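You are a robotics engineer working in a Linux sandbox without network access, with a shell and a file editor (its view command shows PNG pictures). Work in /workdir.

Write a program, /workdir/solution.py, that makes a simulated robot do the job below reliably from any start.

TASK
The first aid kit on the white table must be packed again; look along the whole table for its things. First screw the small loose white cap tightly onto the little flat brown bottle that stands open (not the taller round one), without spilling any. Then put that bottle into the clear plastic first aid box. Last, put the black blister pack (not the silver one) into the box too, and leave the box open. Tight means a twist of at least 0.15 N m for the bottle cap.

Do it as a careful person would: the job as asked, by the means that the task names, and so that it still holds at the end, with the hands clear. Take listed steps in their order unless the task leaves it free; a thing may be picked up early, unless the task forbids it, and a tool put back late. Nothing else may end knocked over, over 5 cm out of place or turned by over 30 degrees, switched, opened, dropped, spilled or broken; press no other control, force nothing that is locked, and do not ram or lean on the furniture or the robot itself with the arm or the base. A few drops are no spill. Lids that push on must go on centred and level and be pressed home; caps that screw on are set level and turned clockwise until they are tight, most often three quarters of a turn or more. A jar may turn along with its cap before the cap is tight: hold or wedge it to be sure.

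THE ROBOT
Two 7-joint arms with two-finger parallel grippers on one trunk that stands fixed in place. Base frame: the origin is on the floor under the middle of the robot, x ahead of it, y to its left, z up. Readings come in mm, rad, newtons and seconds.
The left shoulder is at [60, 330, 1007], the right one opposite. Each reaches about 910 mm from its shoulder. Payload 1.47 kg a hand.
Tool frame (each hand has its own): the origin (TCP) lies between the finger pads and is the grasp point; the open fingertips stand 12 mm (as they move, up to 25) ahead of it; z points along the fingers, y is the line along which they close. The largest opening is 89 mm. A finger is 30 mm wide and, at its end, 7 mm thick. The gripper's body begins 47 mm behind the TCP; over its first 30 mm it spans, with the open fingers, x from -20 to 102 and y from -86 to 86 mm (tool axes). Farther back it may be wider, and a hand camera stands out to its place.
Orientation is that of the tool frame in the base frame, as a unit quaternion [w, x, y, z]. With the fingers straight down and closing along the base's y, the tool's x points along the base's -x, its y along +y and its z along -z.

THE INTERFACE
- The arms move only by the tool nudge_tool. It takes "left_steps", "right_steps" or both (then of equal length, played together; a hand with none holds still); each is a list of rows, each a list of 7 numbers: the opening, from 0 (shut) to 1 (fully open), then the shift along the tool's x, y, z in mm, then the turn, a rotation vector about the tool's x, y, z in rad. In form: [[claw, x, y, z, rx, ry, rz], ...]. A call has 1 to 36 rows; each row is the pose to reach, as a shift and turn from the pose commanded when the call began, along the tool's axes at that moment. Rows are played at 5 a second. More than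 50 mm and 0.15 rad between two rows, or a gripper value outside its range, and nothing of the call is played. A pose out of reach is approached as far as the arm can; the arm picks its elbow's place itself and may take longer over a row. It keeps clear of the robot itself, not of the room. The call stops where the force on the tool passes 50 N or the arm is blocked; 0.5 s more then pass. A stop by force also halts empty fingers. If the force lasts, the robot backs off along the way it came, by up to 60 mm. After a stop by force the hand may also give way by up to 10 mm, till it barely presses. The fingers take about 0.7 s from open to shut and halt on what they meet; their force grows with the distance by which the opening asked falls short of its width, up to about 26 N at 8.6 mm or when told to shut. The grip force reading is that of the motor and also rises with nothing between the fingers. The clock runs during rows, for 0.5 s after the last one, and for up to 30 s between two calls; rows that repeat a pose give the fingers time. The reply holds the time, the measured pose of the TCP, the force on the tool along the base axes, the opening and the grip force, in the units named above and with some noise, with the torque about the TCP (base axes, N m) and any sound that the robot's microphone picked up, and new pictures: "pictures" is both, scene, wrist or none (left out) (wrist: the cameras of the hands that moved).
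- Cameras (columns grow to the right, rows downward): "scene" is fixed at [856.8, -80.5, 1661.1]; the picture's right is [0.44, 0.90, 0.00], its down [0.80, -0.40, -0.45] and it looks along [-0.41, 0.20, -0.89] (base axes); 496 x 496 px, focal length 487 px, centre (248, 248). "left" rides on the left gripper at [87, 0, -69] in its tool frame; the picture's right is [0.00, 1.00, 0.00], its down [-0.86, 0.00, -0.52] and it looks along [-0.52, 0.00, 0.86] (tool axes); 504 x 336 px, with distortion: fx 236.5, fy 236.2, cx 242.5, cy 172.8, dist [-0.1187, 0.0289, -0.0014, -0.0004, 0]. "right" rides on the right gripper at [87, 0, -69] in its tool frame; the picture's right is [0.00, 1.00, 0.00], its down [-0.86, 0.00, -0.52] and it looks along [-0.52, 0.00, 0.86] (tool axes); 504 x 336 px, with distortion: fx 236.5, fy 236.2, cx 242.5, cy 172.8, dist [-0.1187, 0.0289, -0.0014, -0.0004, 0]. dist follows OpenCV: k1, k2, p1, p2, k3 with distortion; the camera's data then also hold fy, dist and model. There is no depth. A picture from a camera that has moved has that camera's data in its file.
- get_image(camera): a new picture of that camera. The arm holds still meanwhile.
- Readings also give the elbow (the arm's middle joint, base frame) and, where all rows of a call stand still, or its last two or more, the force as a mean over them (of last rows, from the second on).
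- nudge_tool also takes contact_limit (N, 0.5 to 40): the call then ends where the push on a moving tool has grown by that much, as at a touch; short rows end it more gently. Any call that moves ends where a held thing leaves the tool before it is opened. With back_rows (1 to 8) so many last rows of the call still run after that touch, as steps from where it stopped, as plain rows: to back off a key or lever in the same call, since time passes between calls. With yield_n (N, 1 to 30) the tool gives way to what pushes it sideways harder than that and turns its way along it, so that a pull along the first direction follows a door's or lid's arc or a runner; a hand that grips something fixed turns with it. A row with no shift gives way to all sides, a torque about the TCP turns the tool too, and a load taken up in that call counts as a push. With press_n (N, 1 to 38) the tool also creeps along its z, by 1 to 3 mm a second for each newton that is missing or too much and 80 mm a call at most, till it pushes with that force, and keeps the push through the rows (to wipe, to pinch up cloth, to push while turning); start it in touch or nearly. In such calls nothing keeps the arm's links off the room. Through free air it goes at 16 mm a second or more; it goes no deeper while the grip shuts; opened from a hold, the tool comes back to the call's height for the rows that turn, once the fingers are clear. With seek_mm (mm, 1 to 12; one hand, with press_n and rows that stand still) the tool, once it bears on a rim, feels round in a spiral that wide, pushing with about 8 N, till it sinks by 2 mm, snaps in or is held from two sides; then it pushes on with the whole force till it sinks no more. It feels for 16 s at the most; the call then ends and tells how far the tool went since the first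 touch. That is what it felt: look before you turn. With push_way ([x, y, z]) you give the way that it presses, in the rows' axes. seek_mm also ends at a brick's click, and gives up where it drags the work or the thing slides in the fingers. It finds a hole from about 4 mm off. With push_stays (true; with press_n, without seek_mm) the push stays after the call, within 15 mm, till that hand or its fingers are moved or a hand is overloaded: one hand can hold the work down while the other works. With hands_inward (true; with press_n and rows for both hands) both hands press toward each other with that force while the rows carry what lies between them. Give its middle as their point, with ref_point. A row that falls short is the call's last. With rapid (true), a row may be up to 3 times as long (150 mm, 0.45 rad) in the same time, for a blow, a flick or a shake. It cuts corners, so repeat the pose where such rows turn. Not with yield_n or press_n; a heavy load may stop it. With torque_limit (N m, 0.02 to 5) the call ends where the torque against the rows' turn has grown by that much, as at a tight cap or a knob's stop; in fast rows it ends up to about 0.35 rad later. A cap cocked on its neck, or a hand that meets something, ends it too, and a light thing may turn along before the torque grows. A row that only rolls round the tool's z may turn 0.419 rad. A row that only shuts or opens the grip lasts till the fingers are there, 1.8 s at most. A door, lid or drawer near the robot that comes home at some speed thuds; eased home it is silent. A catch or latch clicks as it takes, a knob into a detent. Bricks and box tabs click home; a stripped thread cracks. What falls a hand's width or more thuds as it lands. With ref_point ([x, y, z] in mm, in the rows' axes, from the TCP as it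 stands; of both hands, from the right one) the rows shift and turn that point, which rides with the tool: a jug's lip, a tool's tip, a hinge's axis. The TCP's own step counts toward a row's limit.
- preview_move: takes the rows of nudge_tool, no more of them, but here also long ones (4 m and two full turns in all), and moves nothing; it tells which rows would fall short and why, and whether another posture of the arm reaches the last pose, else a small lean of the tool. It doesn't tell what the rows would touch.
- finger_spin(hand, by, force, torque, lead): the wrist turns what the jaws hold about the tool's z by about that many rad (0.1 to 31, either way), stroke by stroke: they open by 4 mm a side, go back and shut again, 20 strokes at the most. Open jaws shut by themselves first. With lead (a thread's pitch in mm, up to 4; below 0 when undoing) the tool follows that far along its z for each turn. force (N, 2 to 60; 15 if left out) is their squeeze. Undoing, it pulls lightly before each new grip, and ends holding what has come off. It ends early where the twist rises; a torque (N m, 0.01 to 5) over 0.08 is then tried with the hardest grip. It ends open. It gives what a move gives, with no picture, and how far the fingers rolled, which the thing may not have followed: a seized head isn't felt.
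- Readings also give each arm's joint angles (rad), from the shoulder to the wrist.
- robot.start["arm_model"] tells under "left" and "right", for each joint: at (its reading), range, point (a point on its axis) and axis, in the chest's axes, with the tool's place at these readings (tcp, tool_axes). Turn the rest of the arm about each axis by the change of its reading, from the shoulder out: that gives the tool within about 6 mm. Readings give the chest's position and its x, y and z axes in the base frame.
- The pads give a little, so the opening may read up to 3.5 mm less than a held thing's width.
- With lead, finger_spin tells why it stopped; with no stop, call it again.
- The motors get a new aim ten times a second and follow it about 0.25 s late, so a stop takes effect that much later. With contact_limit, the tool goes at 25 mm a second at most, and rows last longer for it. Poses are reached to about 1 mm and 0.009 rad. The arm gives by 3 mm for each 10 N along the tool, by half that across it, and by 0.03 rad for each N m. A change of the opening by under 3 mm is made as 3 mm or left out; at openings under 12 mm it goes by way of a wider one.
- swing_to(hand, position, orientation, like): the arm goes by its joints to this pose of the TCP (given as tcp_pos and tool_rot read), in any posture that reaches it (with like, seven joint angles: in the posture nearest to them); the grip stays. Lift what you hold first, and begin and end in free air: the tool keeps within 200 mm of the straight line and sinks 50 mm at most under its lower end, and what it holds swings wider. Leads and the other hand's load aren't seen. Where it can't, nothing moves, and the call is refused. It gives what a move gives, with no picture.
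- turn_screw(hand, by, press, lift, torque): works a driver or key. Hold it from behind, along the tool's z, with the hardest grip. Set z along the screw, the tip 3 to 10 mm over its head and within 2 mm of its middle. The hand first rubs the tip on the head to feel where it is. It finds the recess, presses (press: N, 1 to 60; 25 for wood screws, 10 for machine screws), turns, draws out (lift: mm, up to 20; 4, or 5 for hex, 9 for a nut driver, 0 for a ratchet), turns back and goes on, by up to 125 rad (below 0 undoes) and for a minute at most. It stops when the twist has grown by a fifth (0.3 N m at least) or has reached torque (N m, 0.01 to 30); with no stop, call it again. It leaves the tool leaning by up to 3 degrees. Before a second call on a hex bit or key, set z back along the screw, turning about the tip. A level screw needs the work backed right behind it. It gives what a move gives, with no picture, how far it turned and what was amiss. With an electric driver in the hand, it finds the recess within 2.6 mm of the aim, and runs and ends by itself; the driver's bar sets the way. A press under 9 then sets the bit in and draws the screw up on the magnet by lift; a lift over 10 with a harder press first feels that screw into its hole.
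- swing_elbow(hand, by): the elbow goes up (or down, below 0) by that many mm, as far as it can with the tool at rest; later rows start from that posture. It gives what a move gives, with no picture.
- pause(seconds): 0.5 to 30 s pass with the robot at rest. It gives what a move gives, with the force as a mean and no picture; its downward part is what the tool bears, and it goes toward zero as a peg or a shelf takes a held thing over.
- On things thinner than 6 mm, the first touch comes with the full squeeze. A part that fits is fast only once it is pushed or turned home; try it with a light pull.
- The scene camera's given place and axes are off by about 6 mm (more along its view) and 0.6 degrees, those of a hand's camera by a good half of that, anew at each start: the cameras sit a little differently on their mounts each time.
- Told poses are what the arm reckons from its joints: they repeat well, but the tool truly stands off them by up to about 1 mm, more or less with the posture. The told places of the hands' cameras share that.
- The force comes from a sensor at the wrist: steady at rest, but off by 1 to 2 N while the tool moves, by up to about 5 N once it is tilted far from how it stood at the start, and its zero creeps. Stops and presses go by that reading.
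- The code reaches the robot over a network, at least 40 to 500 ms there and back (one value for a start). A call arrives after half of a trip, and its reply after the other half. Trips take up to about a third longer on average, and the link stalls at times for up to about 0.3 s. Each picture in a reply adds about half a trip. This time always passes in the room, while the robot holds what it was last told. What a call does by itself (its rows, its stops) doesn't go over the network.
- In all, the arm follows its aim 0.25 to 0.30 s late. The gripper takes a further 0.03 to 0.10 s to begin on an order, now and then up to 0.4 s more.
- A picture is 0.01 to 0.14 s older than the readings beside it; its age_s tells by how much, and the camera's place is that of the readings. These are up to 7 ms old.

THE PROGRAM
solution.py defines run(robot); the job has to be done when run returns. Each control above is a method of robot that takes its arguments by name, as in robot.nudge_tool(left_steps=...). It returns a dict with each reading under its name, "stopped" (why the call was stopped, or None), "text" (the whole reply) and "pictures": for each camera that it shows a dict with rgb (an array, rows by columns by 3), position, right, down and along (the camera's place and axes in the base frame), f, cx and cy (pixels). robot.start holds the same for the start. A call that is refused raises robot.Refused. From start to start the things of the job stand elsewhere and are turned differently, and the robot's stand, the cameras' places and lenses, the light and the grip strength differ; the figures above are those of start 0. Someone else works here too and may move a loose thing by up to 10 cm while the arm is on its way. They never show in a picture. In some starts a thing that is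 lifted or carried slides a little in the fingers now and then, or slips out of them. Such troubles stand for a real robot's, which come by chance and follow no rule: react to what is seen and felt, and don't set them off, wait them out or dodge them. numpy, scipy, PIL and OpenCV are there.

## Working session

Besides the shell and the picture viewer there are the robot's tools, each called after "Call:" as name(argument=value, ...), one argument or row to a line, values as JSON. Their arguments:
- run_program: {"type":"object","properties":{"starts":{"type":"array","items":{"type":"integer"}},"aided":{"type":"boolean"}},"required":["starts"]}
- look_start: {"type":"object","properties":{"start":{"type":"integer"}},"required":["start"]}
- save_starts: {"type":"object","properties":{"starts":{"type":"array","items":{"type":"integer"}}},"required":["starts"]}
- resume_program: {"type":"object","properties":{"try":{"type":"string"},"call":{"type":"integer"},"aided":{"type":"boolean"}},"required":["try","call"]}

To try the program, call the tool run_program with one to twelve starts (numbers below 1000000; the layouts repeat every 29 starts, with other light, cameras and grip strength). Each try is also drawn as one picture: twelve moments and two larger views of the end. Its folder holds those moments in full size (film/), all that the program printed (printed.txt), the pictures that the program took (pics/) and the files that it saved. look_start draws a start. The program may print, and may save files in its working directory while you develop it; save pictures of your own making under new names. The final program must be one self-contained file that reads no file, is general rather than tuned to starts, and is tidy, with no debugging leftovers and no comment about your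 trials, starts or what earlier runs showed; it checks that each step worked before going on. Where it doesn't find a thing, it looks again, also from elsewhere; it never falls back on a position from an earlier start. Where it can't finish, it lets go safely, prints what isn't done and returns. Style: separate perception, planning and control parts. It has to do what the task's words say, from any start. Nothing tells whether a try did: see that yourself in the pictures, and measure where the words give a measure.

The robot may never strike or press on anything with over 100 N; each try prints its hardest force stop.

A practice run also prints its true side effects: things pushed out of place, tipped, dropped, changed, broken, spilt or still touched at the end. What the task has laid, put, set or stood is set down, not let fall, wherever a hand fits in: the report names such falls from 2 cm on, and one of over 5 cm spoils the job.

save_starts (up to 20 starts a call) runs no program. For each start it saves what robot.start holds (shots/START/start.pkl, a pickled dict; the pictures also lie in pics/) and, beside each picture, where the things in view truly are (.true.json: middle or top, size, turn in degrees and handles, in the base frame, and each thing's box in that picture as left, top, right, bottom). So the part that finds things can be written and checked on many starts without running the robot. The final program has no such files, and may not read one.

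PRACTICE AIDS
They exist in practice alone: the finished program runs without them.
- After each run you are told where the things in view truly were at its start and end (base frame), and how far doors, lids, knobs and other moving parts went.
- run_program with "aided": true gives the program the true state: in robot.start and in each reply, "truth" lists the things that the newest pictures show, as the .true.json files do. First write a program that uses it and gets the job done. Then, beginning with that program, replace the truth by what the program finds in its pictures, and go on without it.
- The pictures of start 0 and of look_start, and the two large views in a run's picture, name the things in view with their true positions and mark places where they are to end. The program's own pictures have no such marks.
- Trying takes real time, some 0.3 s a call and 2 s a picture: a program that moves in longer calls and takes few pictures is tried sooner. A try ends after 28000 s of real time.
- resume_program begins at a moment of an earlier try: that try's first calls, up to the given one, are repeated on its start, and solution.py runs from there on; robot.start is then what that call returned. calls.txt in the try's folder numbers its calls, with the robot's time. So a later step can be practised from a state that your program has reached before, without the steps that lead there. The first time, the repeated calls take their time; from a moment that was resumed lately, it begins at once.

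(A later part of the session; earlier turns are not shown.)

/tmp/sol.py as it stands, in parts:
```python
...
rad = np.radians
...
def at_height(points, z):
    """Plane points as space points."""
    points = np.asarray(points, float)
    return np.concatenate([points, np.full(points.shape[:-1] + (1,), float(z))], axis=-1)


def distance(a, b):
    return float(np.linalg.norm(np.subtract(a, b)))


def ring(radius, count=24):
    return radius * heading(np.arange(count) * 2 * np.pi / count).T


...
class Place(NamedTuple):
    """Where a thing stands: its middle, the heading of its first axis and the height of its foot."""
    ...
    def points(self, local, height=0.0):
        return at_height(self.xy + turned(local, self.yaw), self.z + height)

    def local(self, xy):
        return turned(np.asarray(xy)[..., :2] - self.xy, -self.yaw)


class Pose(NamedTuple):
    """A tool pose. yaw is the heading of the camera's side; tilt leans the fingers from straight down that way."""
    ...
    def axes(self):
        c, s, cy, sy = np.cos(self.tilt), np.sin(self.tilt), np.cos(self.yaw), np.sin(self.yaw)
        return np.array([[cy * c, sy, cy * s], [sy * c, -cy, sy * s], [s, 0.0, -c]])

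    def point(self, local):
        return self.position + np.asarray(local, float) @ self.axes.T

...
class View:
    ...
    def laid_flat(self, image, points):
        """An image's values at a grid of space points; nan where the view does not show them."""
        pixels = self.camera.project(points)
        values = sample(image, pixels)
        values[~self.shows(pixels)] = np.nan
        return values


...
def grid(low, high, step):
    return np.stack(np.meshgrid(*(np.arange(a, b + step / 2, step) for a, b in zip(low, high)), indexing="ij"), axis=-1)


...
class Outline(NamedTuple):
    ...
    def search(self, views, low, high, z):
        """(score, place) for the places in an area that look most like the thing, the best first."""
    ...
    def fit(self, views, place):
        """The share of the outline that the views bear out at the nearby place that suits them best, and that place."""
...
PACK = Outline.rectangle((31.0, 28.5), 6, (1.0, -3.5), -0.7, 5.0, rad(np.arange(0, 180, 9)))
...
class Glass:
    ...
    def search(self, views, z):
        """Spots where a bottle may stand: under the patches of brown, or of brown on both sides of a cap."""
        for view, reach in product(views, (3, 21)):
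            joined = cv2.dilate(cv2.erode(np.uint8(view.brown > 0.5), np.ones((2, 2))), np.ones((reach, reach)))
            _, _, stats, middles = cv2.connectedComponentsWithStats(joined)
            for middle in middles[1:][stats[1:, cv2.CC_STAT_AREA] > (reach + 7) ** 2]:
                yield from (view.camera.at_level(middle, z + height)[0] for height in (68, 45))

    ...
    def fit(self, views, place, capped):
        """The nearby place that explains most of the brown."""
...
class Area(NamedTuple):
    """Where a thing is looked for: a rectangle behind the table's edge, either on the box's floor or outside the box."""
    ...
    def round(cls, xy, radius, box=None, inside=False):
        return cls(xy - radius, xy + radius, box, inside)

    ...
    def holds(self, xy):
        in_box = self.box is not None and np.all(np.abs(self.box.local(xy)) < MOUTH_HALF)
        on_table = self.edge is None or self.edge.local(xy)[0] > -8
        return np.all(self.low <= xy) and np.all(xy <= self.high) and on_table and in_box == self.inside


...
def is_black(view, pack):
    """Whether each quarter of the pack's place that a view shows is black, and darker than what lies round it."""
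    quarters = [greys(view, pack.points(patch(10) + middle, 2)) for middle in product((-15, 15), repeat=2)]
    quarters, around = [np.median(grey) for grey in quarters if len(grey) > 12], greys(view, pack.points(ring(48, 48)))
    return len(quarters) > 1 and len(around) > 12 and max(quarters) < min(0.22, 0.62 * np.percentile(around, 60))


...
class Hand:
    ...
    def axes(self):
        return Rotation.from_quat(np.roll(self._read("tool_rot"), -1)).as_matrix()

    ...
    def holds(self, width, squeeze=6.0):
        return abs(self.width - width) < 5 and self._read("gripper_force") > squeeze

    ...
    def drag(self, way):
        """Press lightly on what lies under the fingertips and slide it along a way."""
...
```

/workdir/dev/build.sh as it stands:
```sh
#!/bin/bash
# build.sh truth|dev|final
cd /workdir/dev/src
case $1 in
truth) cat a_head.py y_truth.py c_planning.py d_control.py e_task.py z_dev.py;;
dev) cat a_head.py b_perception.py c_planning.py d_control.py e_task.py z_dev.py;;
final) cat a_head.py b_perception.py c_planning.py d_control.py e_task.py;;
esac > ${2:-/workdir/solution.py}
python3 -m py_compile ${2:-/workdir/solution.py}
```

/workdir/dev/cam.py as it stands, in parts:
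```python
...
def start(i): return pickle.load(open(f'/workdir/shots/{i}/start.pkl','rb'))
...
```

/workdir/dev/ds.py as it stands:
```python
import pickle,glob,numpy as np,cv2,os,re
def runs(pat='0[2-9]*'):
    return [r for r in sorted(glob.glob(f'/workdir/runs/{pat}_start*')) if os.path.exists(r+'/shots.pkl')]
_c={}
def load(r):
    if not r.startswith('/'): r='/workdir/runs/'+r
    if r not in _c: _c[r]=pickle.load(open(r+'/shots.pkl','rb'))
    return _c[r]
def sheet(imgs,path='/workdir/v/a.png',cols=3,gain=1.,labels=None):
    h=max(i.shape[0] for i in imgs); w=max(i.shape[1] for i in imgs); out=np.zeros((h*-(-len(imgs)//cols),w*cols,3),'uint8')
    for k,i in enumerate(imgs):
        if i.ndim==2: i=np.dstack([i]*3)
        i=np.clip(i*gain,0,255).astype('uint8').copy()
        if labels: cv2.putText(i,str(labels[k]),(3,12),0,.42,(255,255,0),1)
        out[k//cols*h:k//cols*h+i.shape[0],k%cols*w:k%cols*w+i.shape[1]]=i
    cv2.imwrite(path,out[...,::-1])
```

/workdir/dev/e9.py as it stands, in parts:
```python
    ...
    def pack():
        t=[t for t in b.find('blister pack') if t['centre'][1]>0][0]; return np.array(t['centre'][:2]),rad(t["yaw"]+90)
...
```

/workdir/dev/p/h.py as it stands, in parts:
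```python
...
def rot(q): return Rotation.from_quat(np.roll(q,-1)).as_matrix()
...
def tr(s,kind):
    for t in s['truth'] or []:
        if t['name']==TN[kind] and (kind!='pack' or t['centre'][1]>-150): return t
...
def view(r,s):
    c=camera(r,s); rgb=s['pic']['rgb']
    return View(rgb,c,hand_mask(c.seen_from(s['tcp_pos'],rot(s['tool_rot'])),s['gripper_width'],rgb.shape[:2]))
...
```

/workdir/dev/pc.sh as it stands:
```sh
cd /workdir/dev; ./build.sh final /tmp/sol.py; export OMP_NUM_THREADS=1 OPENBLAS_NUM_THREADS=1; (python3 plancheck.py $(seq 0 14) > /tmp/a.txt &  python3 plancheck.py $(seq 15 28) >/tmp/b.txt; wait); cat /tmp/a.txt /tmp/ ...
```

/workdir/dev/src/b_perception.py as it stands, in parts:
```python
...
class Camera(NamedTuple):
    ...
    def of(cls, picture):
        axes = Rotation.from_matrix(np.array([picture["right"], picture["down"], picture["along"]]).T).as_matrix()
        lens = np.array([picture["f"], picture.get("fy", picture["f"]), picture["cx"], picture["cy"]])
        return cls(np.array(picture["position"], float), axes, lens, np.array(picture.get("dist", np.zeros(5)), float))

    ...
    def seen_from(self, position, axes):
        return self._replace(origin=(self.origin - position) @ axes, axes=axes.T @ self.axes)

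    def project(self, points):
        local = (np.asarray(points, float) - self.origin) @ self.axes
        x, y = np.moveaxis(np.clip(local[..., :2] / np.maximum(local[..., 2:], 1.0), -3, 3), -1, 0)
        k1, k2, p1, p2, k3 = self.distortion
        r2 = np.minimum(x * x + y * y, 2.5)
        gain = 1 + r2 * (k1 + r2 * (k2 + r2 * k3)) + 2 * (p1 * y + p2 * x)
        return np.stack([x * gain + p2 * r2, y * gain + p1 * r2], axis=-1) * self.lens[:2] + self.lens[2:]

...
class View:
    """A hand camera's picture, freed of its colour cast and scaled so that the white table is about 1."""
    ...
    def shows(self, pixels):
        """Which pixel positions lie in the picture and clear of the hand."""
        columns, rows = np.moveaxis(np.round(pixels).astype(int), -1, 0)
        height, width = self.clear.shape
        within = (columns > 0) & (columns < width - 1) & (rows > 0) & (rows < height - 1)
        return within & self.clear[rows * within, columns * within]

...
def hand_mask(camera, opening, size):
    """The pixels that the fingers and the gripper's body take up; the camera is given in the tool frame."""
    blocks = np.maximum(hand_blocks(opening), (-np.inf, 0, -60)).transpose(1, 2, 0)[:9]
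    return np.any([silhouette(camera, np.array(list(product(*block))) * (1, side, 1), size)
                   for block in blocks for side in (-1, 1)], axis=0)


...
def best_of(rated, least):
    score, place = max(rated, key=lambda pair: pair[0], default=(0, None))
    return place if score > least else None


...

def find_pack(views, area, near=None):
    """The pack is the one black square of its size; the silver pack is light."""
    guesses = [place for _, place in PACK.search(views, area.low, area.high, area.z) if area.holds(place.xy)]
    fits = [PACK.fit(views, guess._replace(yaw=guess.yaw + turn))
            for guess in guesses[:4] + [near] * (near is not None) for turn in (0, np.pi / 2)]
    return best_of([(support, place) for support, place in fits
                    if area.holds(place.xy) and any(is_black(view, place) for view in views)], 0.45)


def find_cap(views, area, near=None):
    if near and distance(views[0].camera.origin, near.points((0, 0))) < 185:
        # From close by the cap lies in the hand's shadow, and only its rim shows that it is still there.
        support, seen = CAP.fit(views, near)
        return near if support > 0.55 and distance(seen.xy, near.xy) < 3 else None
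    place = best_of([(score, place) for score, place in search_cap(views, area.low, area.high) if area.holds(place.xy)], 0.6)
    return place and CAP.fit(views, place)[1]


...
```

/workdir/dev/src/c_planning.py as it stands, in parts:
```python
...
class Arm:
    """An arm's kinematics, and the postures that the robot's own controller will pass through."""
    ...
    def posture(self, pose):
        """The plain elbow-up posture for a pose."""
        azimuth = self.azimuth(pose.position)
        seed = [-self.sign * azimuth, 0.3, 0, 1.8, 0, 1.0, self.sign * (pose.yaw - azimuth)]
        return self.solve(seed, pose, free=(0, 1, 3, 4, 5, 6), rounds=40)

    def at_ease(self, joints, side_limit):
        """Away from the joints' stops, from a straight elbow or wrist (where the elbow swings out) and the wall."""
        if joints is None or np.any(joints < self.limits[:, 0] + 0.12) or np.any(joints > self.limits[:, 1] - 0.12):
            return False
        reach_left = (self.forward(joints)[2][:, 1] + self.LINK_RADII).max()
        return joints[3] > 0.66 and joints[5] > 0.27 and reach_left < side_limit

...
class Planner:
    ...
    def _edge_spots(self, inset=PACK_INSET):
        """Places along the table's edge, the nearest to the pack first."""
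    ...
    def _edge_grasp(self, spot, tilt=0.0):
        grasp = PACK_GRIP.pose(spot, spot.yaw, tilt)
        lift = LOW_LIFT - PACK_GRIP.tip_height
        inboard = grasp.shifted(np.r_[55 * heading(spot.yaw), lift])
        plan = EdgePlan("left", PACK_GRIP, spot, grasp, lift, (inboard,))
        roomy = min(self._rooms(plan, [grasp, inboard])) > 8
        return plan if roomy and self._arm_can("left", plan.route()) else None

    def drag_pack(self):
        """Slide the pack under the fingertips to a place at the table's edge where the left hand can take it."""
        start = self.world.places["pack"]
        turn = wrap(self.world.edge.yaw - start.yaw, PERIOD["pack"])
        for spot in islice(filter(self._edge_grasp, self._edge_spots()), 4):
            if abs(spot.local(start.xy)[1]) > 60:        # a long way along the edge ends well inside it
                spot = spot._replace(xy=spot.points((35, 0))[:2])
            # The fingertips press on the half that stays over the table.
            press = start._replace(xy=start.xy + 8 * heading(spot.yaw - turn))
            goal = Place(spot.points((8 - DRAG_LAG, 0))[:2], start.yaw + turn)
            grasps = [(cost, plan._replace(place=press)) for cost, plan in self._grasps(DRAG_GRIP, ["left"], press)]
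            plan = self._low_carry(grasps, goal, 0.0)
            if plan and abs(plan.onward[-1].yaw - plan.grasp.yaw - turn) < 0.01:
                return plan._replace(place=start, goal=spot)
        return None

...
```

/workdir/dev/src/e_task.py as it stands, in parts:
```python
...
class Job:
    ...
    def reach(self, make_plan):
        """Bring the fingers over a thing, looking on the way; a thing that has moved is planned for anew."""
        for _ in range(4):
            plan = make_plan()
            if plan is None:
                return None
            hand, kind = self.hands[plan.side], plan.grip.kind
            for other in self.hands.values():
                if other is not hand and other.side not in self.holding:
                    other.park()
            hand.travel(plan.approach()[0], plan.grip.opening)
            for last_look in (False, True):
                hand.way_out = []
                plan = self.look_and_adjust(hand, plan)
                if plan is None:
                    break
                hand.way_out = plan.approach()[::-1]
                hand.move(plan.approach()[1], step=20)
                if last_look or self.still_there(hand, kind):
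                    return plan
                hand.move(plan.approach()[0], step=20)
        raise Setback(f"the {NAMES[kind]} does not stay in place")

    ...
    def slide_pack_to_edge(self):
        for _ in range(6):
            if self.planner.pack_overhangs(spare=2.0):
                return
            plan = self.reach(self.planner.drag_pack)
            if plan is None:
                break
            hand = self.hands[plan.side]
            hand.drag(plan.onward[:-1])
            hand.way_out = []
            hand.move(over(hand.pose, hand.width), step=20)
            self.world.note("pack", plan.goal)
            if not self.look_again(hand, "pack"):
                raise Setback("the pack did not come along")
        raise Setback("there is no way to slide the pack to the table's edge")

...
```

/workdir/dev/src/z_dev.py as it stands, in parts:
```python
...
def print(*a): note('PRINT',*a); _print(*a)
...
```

View /workdir/v/a.png

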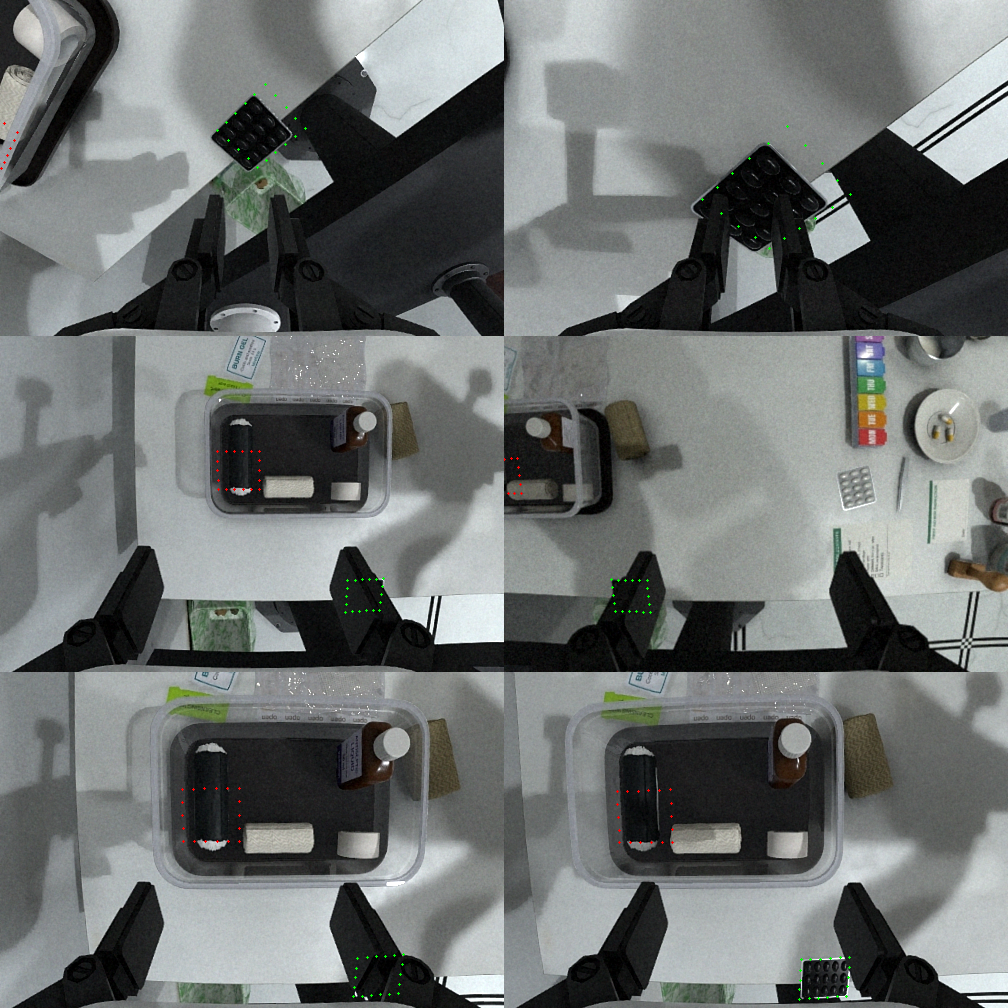

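```bash
cd /workdir/dev; cat > p/t21.py <<'EOF'
exec(open('/workdir/dev/p/h.py').read())
import pickle
out=[]
for r in ds.runs():
    if int(os.path.basename(r)[:3])<29: continue
    S=ds.load(r)['shots']; I=[s for s in S if 'inspect_box' in s['tag']]
    sets=[('insp',I[k:k+2]) for k in range(0,len(I),2)]+[('surv',[s for s in S if 'survey' in s['tag']][:6])]
    for name,P in sets:
        b=next((tr(s,'box') for s in P if tr(s,'box')),None)
        if not b: continue
        V=[view(r,s) for s in P]; box=Place(np.array(b['centre'][:2]),rad(b['yaw'])); area=Area.round(box.xy,120,box,True)
        t=next((tr(s,'pack') for s in P if tr(s,'pack')),None); inside=bool(t) and area.holds(np.array(t['centre'][:2]))
        G=[p for _,p in PACK.search(V,area.low,area.high,area.z) if area.holds(p.xy)]
        for g in G[:4]:
          for turn in(0,np.pi/2):
            sup,p=PACK.fit(V,g._replace(yaw=g.yaw+turn))
            if sup>0.3 and area.holds(p.xy) and any(is_black(v,p) for v in V):
                true=inside and distance(p.xy,t['centre'][:2])<8
                flats=[v.laid_flat(v.shade,p.points(grid((-44,-44),(44,44),1.0),2)) for v in V]
                out.append(dict(r=os.path.basename(r),name=name,n=P[0]['n'],true=true,sup=sup,flats=flats,loc=box.local(p.xy)))
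        if inside and not any(o['true'] and o['r']==os.path.basename(r) and o['n']==P[0]['n'] for o in out): print('missed',r,name)
    ds._c.clear()
pickle.dump(out,open('/tmp/cand.pkl','wb'))
for tv in(True,False):
    print(tv,np.sort([o['sup'] for o in out if o['true']==tv]).round(2)[::(2 if tv else 8)], sum(o['true']==tv for o in out))
EOF
time python3 p/t21.py
```

```text
True [0.36 0.38 0.38 0.38 0.39 0.39 0.48 0.5  0.5  0.5  0.51 0.51 0.52 0.52
 0.52 0.52 0.52 0.55 0.55 0.61 0.66 0.7  0.73 0.84 0.86 0.88 0.89 0.94
 0.95 0.97 0.98 1.   1.   1.   1.   1.  ] 72
False [0.3  0.32 0.32 0.34 0.34 0.35 0.35 0.36 0.36 0.36 0.37 0.37 0.37 0.37
 0.38 0.38 0.38 0.38 0.38 0.39 0.39 0.39 0.39 0.39 0.39 0.39 0.39 0.4
 0.4  0.4  0.4  0.4  0.4  0.4  0.41 0.41 0.41 0.41 0.41 0.41 0.41 0.42
 0.42 0.42 0.42 0.42 0.42 0.42 0.42 0.43 0.43 0.43 0.43 0.43 0.43 0.43
 0.44 0.44 0.44 0.44 0.44 0.44 0.44 0.44 0.44 0.45 0.45 0.45 0.45 0.45
 0.45 0.45 0.45 0.46 0.46 0.46 0.46 0.46 0.46 0.47 0.47 0.47 0.47 0.47
 0.47 0.48 0.48 0.48 0.48 0.48 0.49 0.49 0.49 0.5  0.5  0.5  0.51 0.52
 0.54 0.6 ] 795
real	0m52.116s
user	0m51.600s
sys	0m0.616s
```

```bash
cd /workdir/dev; cat > /tmp/q.py <<'EOF'
import pickle,numpy as np,ds,cv2
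O=pickle.load(open('/tmp/cand.pkl','rb')); best={}
for o in O:
    k=(o['r'],o['n'],o['true'])
    if k not in best or o['sup']>best[k]['sup']: best[k]=o
T=sorted([o for k,o in best.items() if k[2]],key=lambda o:o['sup']); F=sorted([o for k,o in best.items() if not k[2]],key=lambda o:-o['sup'])
print([round(o['sup'],2) for o in T]); print([(round(o['sup'],2),o['name']) for o in F[:20]])
ims=[];L=[]
for o in T[:10]+F[:10]:
    for f in sorted(o['flats'],key=lambda f:np.isnan(f).sum())[:2]:
        ims.append(cv2.resize(np.nan_to_num((f+2.7)*110),None,fx=1.4,fy=1.4)); L.append('%.2f'%o['sup']+o['name'][0])
ds.sheet(ims,cols=10,labels=L)
EOF
python3 /tmp/q.py
```

```text
Traceback (most recent call last):
  File "/tmp/q.py", line 1, in <module>
    import pickle,numpy as np,ds,cv2
ModuleNotFoundError: No module named 'ds'
```

View /workdir/v/a.png

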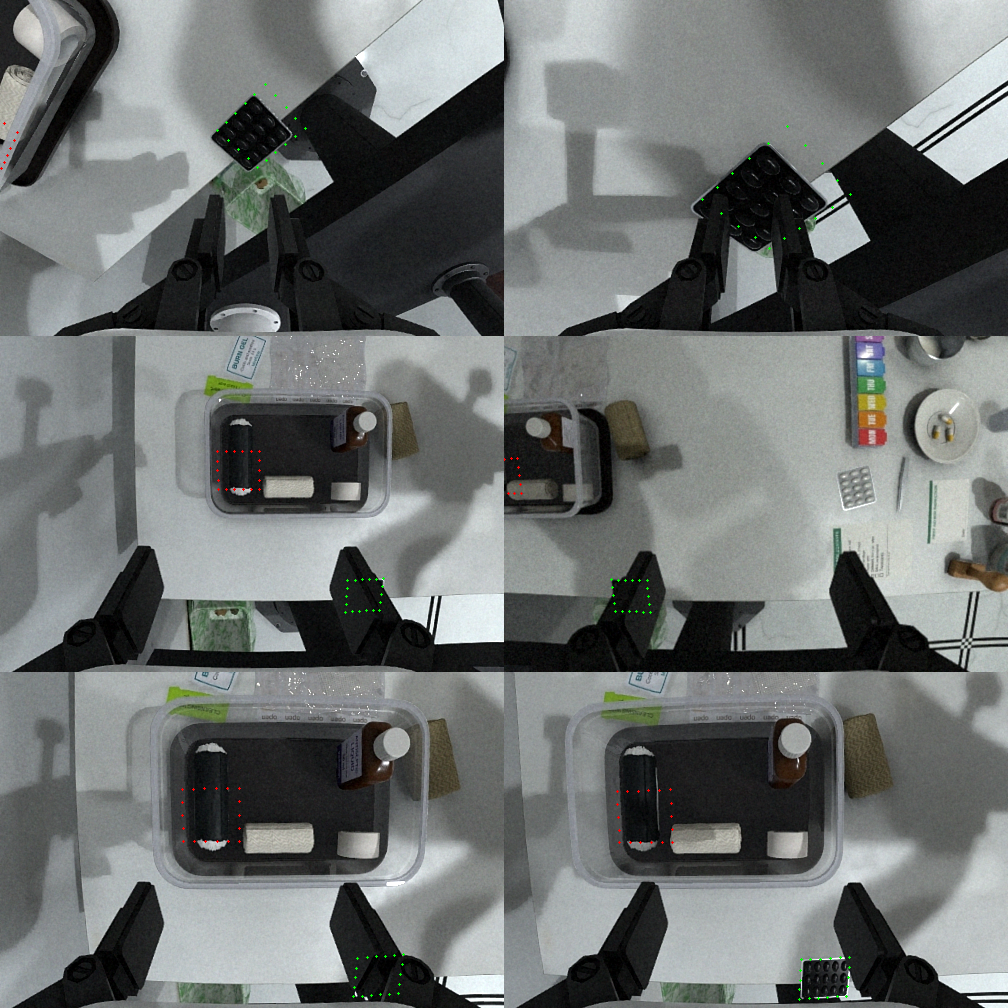

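```bash
cd /workdir/dev; PYTHONPATH=. python3 /tmp/q.py
```

```text
Traceback (most recent call last):
  File "/tmp/q.py", line 1, in <module>
    import pickle,numpy as np,ds,cv2
  File "/workdir/dev/ds.py", line 1, in <module>
    import pickle,glob,numpy as np,cv2,os,re
ModuleNotFoundError: No module named 'cv2'
```

```bash
cd /workdir/dev; sed -i '1i import sys; sys.path.insert(0,"/workdir/dev")' /tmp/q.py; python3 /tmp/q.py
```

```text
[np.float64(0.55), np.float64(0.55), np.float64(0.59), np.float64(0.64), np.float64(0.66), np.float64(0.66), np.float64(0.7), np.float64(0.72), np.float64(0.73), np.float64(0.83), np.float64(0.84), np.float64(0.86), np.float64(0.86), np.float64(0.88), np.float64(0.88), np.float64(0.89), np.float64(0.89), np.float64(0.91), np.float64(0.94), np.float64(0.94), np.float64(0.95), np.float64(0.95), np.float64(0.97), np.float64(0.98), np.float64(0.98), np.float64(0.98), np.float64(1.0), np.float64(1.0), np.float64(1.0), np.float64(1.0), np.float64(1.0), np.float64(1.0), np.float64(1.0), np.float64(1.0), np.float64(1.0), np.float64(1.0)]
[(np.float64(0.64), 'insp'), (np.float64(0.63), 'insp'), (np.float64(0.6), 'insp'), (np.float64(0.57), 'insp'), (np.float64(0.57), 'surv'), (np.float64(0.55), 'insp'), (np.float64(0.55), 'insp'), (np.float64(0.54), 'insp'), (np.float64(0.54), 'insp'), (np.float64(0.53), 'insp'), (np.float64(0.53), 'insp'), (np.float64(0.53), 'insp'), (np.float64(0.53), 'insp'), (np.float64(0.53), 'insp'), (np.float64(0.52), 'insp'), (np.float64(0.52), 'insp'), (np.float64(0.52), 'insp'), (np.float64(0.52), 'insp'), (np.float64(0.52), 'surv'), (np.float64(0.51), 'insp')]
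```

View /workdir/v/a.png

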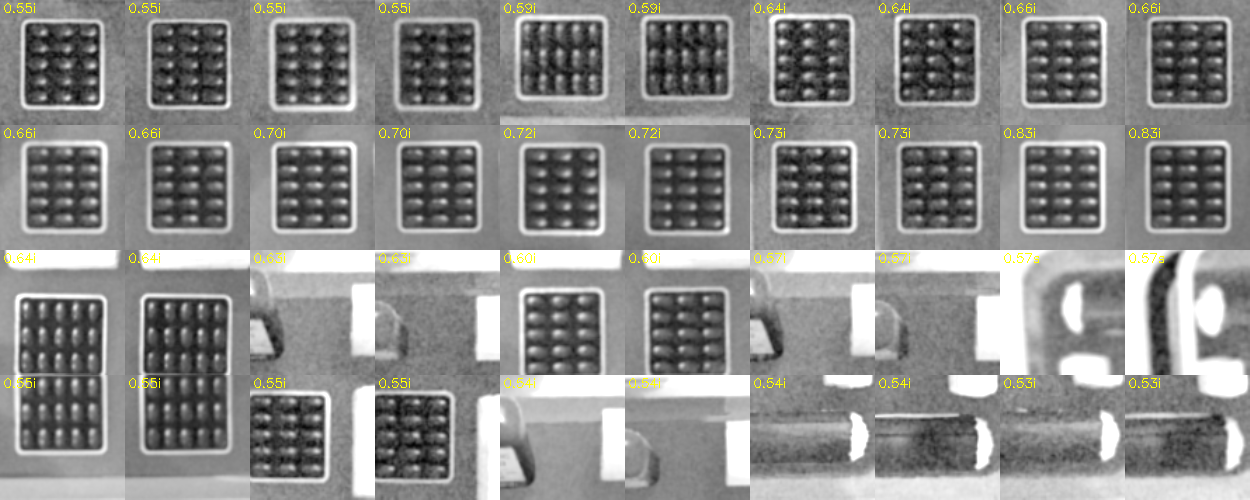

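```bash
cd /workdir/dev; python3 - <<'EOF'
def sub(f,a,b,n=1):
    s=open(f).read(); assert s.count(a)>=1,(f,a); assert n!=1 or s.count(a)==1,(f,a,s.count(a)); open(f,'w').write(s.replace(a,b))
B='src/b_perception.py'
s=open(B).read(); a=s.index("def find_pack("); b=s.index("def find_cap(")
open(B,'w').write(s[:a]+'''def rim_share(view, pack):
    """The share of the pack's outline along which a view shows its thin light rim."""
    across = PACK.points[:, None] + np.arange(-7, 7.1, 0.5)[:, None] * PACK.normals[:, None]
    shade = view.laid_flat(view.shade, pack.points(across, 1))
    return float(np.mean(np.any(shade[:, 6:-6] - np.maximum(shade[:, :-12], shade[:, 12:]) > 0.2, axis=1)))


def find_pack(views, area, near=None):
    """The pack is the one black square of its size; the silver pack is light. On the box's dark floor its rim tells."""
    guesses = [place for _, place in PACK.search(views, area.low, area.high, area.z) if area.holds(place.xy)]
    fits = [PACK.fit(views, guess._replace(yaw=guess.yaw + turn))
            for guess in guesses[:4] + [near] * (near is not None) for turn in (0, np.pi / 2)]
    fits = [(support, place) for support, place in fits if area.holds(place.xy) and any(is_black(view, place) for view in views)]
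    if area.inside:
        return best_of([(max(rim_share(view, place) for view in views), place) for _, place in fits], 0.65)
    return best_of(fits, 0.45)


'''+s[b:])
s=open('p/t21.py').read()
s=s.replace("if sup>0.3 and area","if area").replace("flats=[v.laid_flat(v.shade,p.points(grid((-44,-44),(44,44),1.0),2)) for v in V]","flats=None; sup=max(rim_share(v,p) for v in V)").replace("true=true,","true=true,inside=inside,")
s=s[:s.index("for tv in")]+'''
best={}
for o in out:
    k=(o['r'],o['n'])
    if k not in best or o['sup']>best[k]['sup']: best[k]=o
print('with pack',[(round(o['sup'],2),bool(o['true'])) for o in sorted(best.values(),key=lambda o:o['sup']) if o['inside']][:12])
print('without',[(round(o['sup'],2),o['name']) for o in sorted(best.values(),key=lambda o:-o['sup']) if not o['inside']][:12])
'''
open('p/t21.py','w').write(s)
EOF
time python3 p/t21.py
```

```text
with pack [(1.0, True), (1.0, True), (1.0, True), (1.0, True), (1.0, True), (1.0, True), (1.0, True), (1.0, True), (1.0, True), (1.0, True), (1.0, True), (1.0, True)]
without [(0.25, 'surv'), (0.19, 'surv'), (0.16, 'insp'), (0.16, 'surv'), (0.16, 'surv'), (0.16, 'insp'), (0.16, 'surv'), (0.16, 'insp'), (0.16, 'surv'), (0.16, 'surv'), (0.16, 'insp'), (0.16, 'insp')]
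real	0m51.783s
user	0m51.435s
sys	0m0.408s
```

```bash
cd /workdir/dev; sed -i 's/for _, place in fits\], 0.65)/for _, place in fits], 0.55)/' src/b_perception.py; cat > /tmp/q.py <<'EOF'
exec(open('/workdir/dev/p/h.py').read())
r=[x for x in ds.runs() if '034_start67' in x][0]; D=ds.load(r); s=D['shots'][0]
c=Camera.of(s['pic']).seen_from(s['tcp_pos'],rot(s['tool_rot'])); mask=hand_mask(c,88.8,(336,504))
arms={k:Arm(D['start'],k) for k in('left','right')}
L1=[("left", (700, 200, 1000)), ("left", (560, 250, 1000)), ("left", (450, 280, 1000)),("right", (700, -160, 1000)), ("right", (560, -200, 1000)), ("right", (450, -130, 1000))]
L2=[("left", (640, 300, 1060)), ("left", (520, 60, 1060)),("left",(410,90,1000)),("left",(440,350,1060)),("right", (620, -30, 1060)), ("right", (680, -450, 1100)), ("right", (500, -520, 1100)),("right", (440, -330, 1060))]
def cover(L):
    g=grid((270,-700),(950,500),40); n=np.zeros(g.shape[:2],int)
    for side,p in L:
        P=Pose(np.array(p,float),0.,rad(25)); cam=c._replace(origin=P.point(c.origin),axes=P.axes@c.axes)
        v=View(s['pic']['rgb'],cam,mask); n+=v.shows(cam.project(at_height(g[:,:,None]+ring(35,8),730))).all(-1)
    for row,x in zip(n[::-1],g[::-1,0,0]): print(int(x),''.join(str(min(k,9)) if k else '.' for k in row[::-1]))
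cover(L1); print(); cover(L1+L2)
for side,p in L2:
    P=Pose(np.array(p,float),0.,rad(25)); q=arms[side].posture(P); print(side,p,q.round(1),arms[side].at_ease(q,505))
EOF
python3 /tmp/q.py
```

```text
950 111.....1111.11111....11111....
910 111111112222222222111111111....
870 111111112222222222111111111....
830 111111112222222222111111111....
790 2222222334444444432222222221...
750 2222222334444444433222222222...
710 2222222334444444433222222222...
670 3332333556664666544332333322...
630 3222233566544456544322223322...
590 32222335665444555443222223321..
550 22222335655444555443222223321..
510 11112345554323455543211122321..
470 11112344554322455444311112222..
430 11112233432222244322211111211..
390 ...1223342...22343211..111111..
350 ...2223441...12343211...111.11.
310 ...111221.....22211.....111..1.
270 ...111211....112211......111...

950 111.....11111222221111222221111
910 2223333233334444432223333221111
870 2223333344445555543333333321111
830 2223333344445555543333333321111
790 3445555667778899986666655543222
750 3445555667778899987666655544222
710 5566666778999999998777766655333
670 6676777999999999999887887755333
630 6677788999999999999987777755323
590 5577788999999999999887776765322
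550 4577788998999999998777776775322
510 3466788998998999999765666675322
470 3466767798898999989875565665422
430 3466556686788889976564565564321
390 2454555675665887985354456444421
350 1545445675545766755333345431231
310 1322223333333454313222334222121
270 222222313333334431222233222211.
left (640, 300, 1060) [ 0.1  0.   0.   1.9 -0.   0.8  0.1] True
left (520, 60, 1060) [ 0.6 -0.1  0.   2.  -0.3  0.9  0.8] True
left (410, 90, 1000) [ 0.7 -0.4  0.   2.5 -0.4  0.8  1. ] True
left (440, 350, 1060) [-0.1 -0.7  0.   2.5  0.   0.9 -0.1] True
right (620, -30, 1060) [ 0.6  0.3  0.   1.6 -0.3  0.9  0.7] True
right (680, -450, 1100) [-0.2  0.2  0.   1.6  0.1  0.9 -0.3] True
right (500, -520, 1100) [-0.5 -0.3  0.   2.1  0.2  1.  -0.6] True
right (440, -330, 1060) [ 0.  -0.7  0.   2.5  0.   0.9 -0. ] True
```

```bash
cd /workdir/dev; python3 - <<'EOF'
def sub(f,a,b,n=1):
    s=open(f).read(); assert s.count(a)>=1,(f,a); assert n!=1 or s.count(a)==1,(f,a,s.count(a)); open(f,'w').write(s.replace(a,b))
P='src/c_planning.py'; T='src/e_task.py'
sub(T,'''            [("left", (640, 300, 1060)), ("left", (520, 60, 1060)),
             ("right", (620, -30, 1060)), ("right", (680, -450, 1100)), ("right", (500, -520, 1100))])
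''','''            [("left", (640, 300, 1060)), ("left", (520, 60, 1060)), ("left", (410, 90, 1000)), ("left", (440, 350, 1060)),
             ("right", (620, -30, 1060)), ("right", (680, -450, 1100)), ("right", (500, -520, 1100)),
             ("right", (440, -330, 1060))])
''')
sub(T,'''            hand.drag(plan.onward[:-1])
            hand.way_out = []
''','''            hand.way_out = []
            hand.drag(plan.onward[:-1])
''')
sub(P,'''        for spot in islice(filter(self._edge_grasp, self._edge_spots()), 4):
            if abs(spot.local(start.xy)[1]) > 60:        # a long way along the edge ends well inside it
                spot = spot._replace(xy=spot.points((35, 0))[:2])
''','''        spots = (spot for spot in self._edge_spots()
                 if all(self._edge_grasp(spot._replace(xy=spot.points((0, aside))[:2])) for aside in (-8, 8)))
        for spot in islice(spots, 4):
            inward, aside = spot.local(start.xy)
            if abs(aside) > (60 if inward > 22 else 5):     # a way along the edge ends well inside it
                spot = spot._replace(xy=spot.points((35, 0))[:2])
''')
EOF
./pc.sh | sed 's/.*| T/T/' | cut -c1-150 | paste - - | cut -c1-260
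```

```text
T True | D l w24/4 y-7 t0>y0 n2 (-226,115) | P l w62/-16 y0 t0>y1 n5 (20,-2) 4 5s	T True | D l w24/4 y13 t0>y-30 n2 (-225,136) | P l w62/-16 y0 t0>y1 n5 (20,-2) 4 5s
T True | D l w24/4 y11 t0>y45 n2 (-224,184) | P l w62/-16 y0 t0>y1 n5 (20,-2) 4 5s	T True | D l w24/4 y7 t0>y15 n2 (-224,190) | P l w62/-16 y0 t0>y1 n5 (20,-2) 4 5s
T True | D l w24/4 y13 t0>y15 n2 (-192,34) | D l w24/4 y-45 t0>y-45 n2 (-227,35) | P l w62/-16 y0 t0>y1 n5 (20,-2) 4 9s	T True | D l w24/4 y-15 t0>y-45 n2 (-227,55) | P l w62/-16 y0 t0>y1 n5 (20,-2) 4 5s
T True | D l w24/4 y-6 t0>y15 n2 (-227,33) | P l w62/-16 y0 t0>y1 n5 (20,-2) 4 5s	T True | D l w24/4 y24 t0>y60 n2 (-226,113) | P l w62/-16 y0 t0>y1 n5 (20,-2) 4 5s
T True | D l w24/4 y13 t0>y-15 n2 (-224,189) | P l w62/-16 y0 t5>y1 n5 (20,-2) 4 4s	T True | D l w24/4 y16 t0>y45 n2 (-195,-135) | D l w24/4 y-45 t0>y-45 n2 (-230,-134) | P l w62/-16 y0 t0>y1 n5 (20,-2) 4 6s
T True | D l w24/4 y8 t0>y-15 n2 (-224,191) | P l w62/-16 y0 t5>y1 n5 (23,-2) 4 4s	T True | D l w24/4 y-3 t0>y-30 n2 (-225,158) | P l w62/-16 y0 t0>y1 n5 (20,-2) 4 5s
T True | D l w24/4 y16 t0>y45 n2 (-192,23) | D l w24/4 y-45 t0>y-45 n2 (-227,24) | P l w62/-16 y0 t0>y1 n5 (20,-2) 4 6s	T True | D l w24/4 y-4 t0>y-30 n2 (-226,100) | P l w62/-16 y0 t0>y1 n5 (20,-2) 4 4s
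T True | D l w24/4 y17 t0>y45 n2 (-225,140) | P l w62/-16 y0 t5>y1 n5 (20,-2) 4 4s	T True | D l w24/4 y7 t0>y30 n2 (-224,185) | P l w62/-16 y0 t0>y1 n5 (20,-2) 4 5s
T True | D l w24/4 y-4 t0>y-0 n2 (-226,95) | P l w62/-16 y0 t5>y1 n5 (20,-2) 4 4s	T True | D l w24/4 y32 t0>y75 n2 (-225,127) | P l w62/-16 y0 t5>y1 n5 (20,-2) 4 4s
T True | D l w24/4 y14 t0>y-15 n2 (-225,170) | P l w62/-16 y0 t0>y1 n5 (20,-2) 4 5s	T True | D l w24/4 y24 t0>y15 n2 (-225,124) | P l w62/-16 y0 t0>y1 n5 (20,-2) 4 5s
T True | D l w24/4 y-22 t0>y-45 n2 (-225,164) | P l w62/-16 y0 t0>y1 n5 (20,-2) 4 5s	T True | D l w24/4 y3 t0>y45 n2 (-226,98) | P l w62/-16 y0 t0>y1 n5 (20,-2) 4 5s
T True | D l w24/4 y4 t0>y-30 n2 (-225,167) | P l w62/-16 y0 t0>y1 n5 (20,-2) 4 5s	T True | D l w24/4 y79 t12>y105 n2 (-224,191) | P l w62/-16 y0 t0>y1 n5 (20,-2) 4 5s
T True | D l w24/4 y-2 t0>y0 n2 (-227,45) | P l w62/-16 y0 t0>y1 n5 (20,-2) 4 5s	T True | D l w24/4 y-26 t0>y-60 n2 (-224,189) | P l w62/-16 y0 t0>y1 n5 (20,-2) 4 5s
T True | D l w24/4 y7 t0>y45 n2 (-225,171) | P l w62/-16 y0 t0>y1 n5 (20,-2) 4 5s	T True | D l w24/4 y-2 t0>y0 n2 (-226,93) | P l w62/-16 y0 t0>y1 n5 (20,-2) 4 5s
T True | D l w24/4 y-51 t0>y-90 n2 (-224,184) | P l w62/-16 y0 t0>y1 n5 (20,-2) 4 5s	
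```

```bash
cd /workdir/dev; ./build.sh dev; cp -r src src_v3
```

```text
(no output)
```

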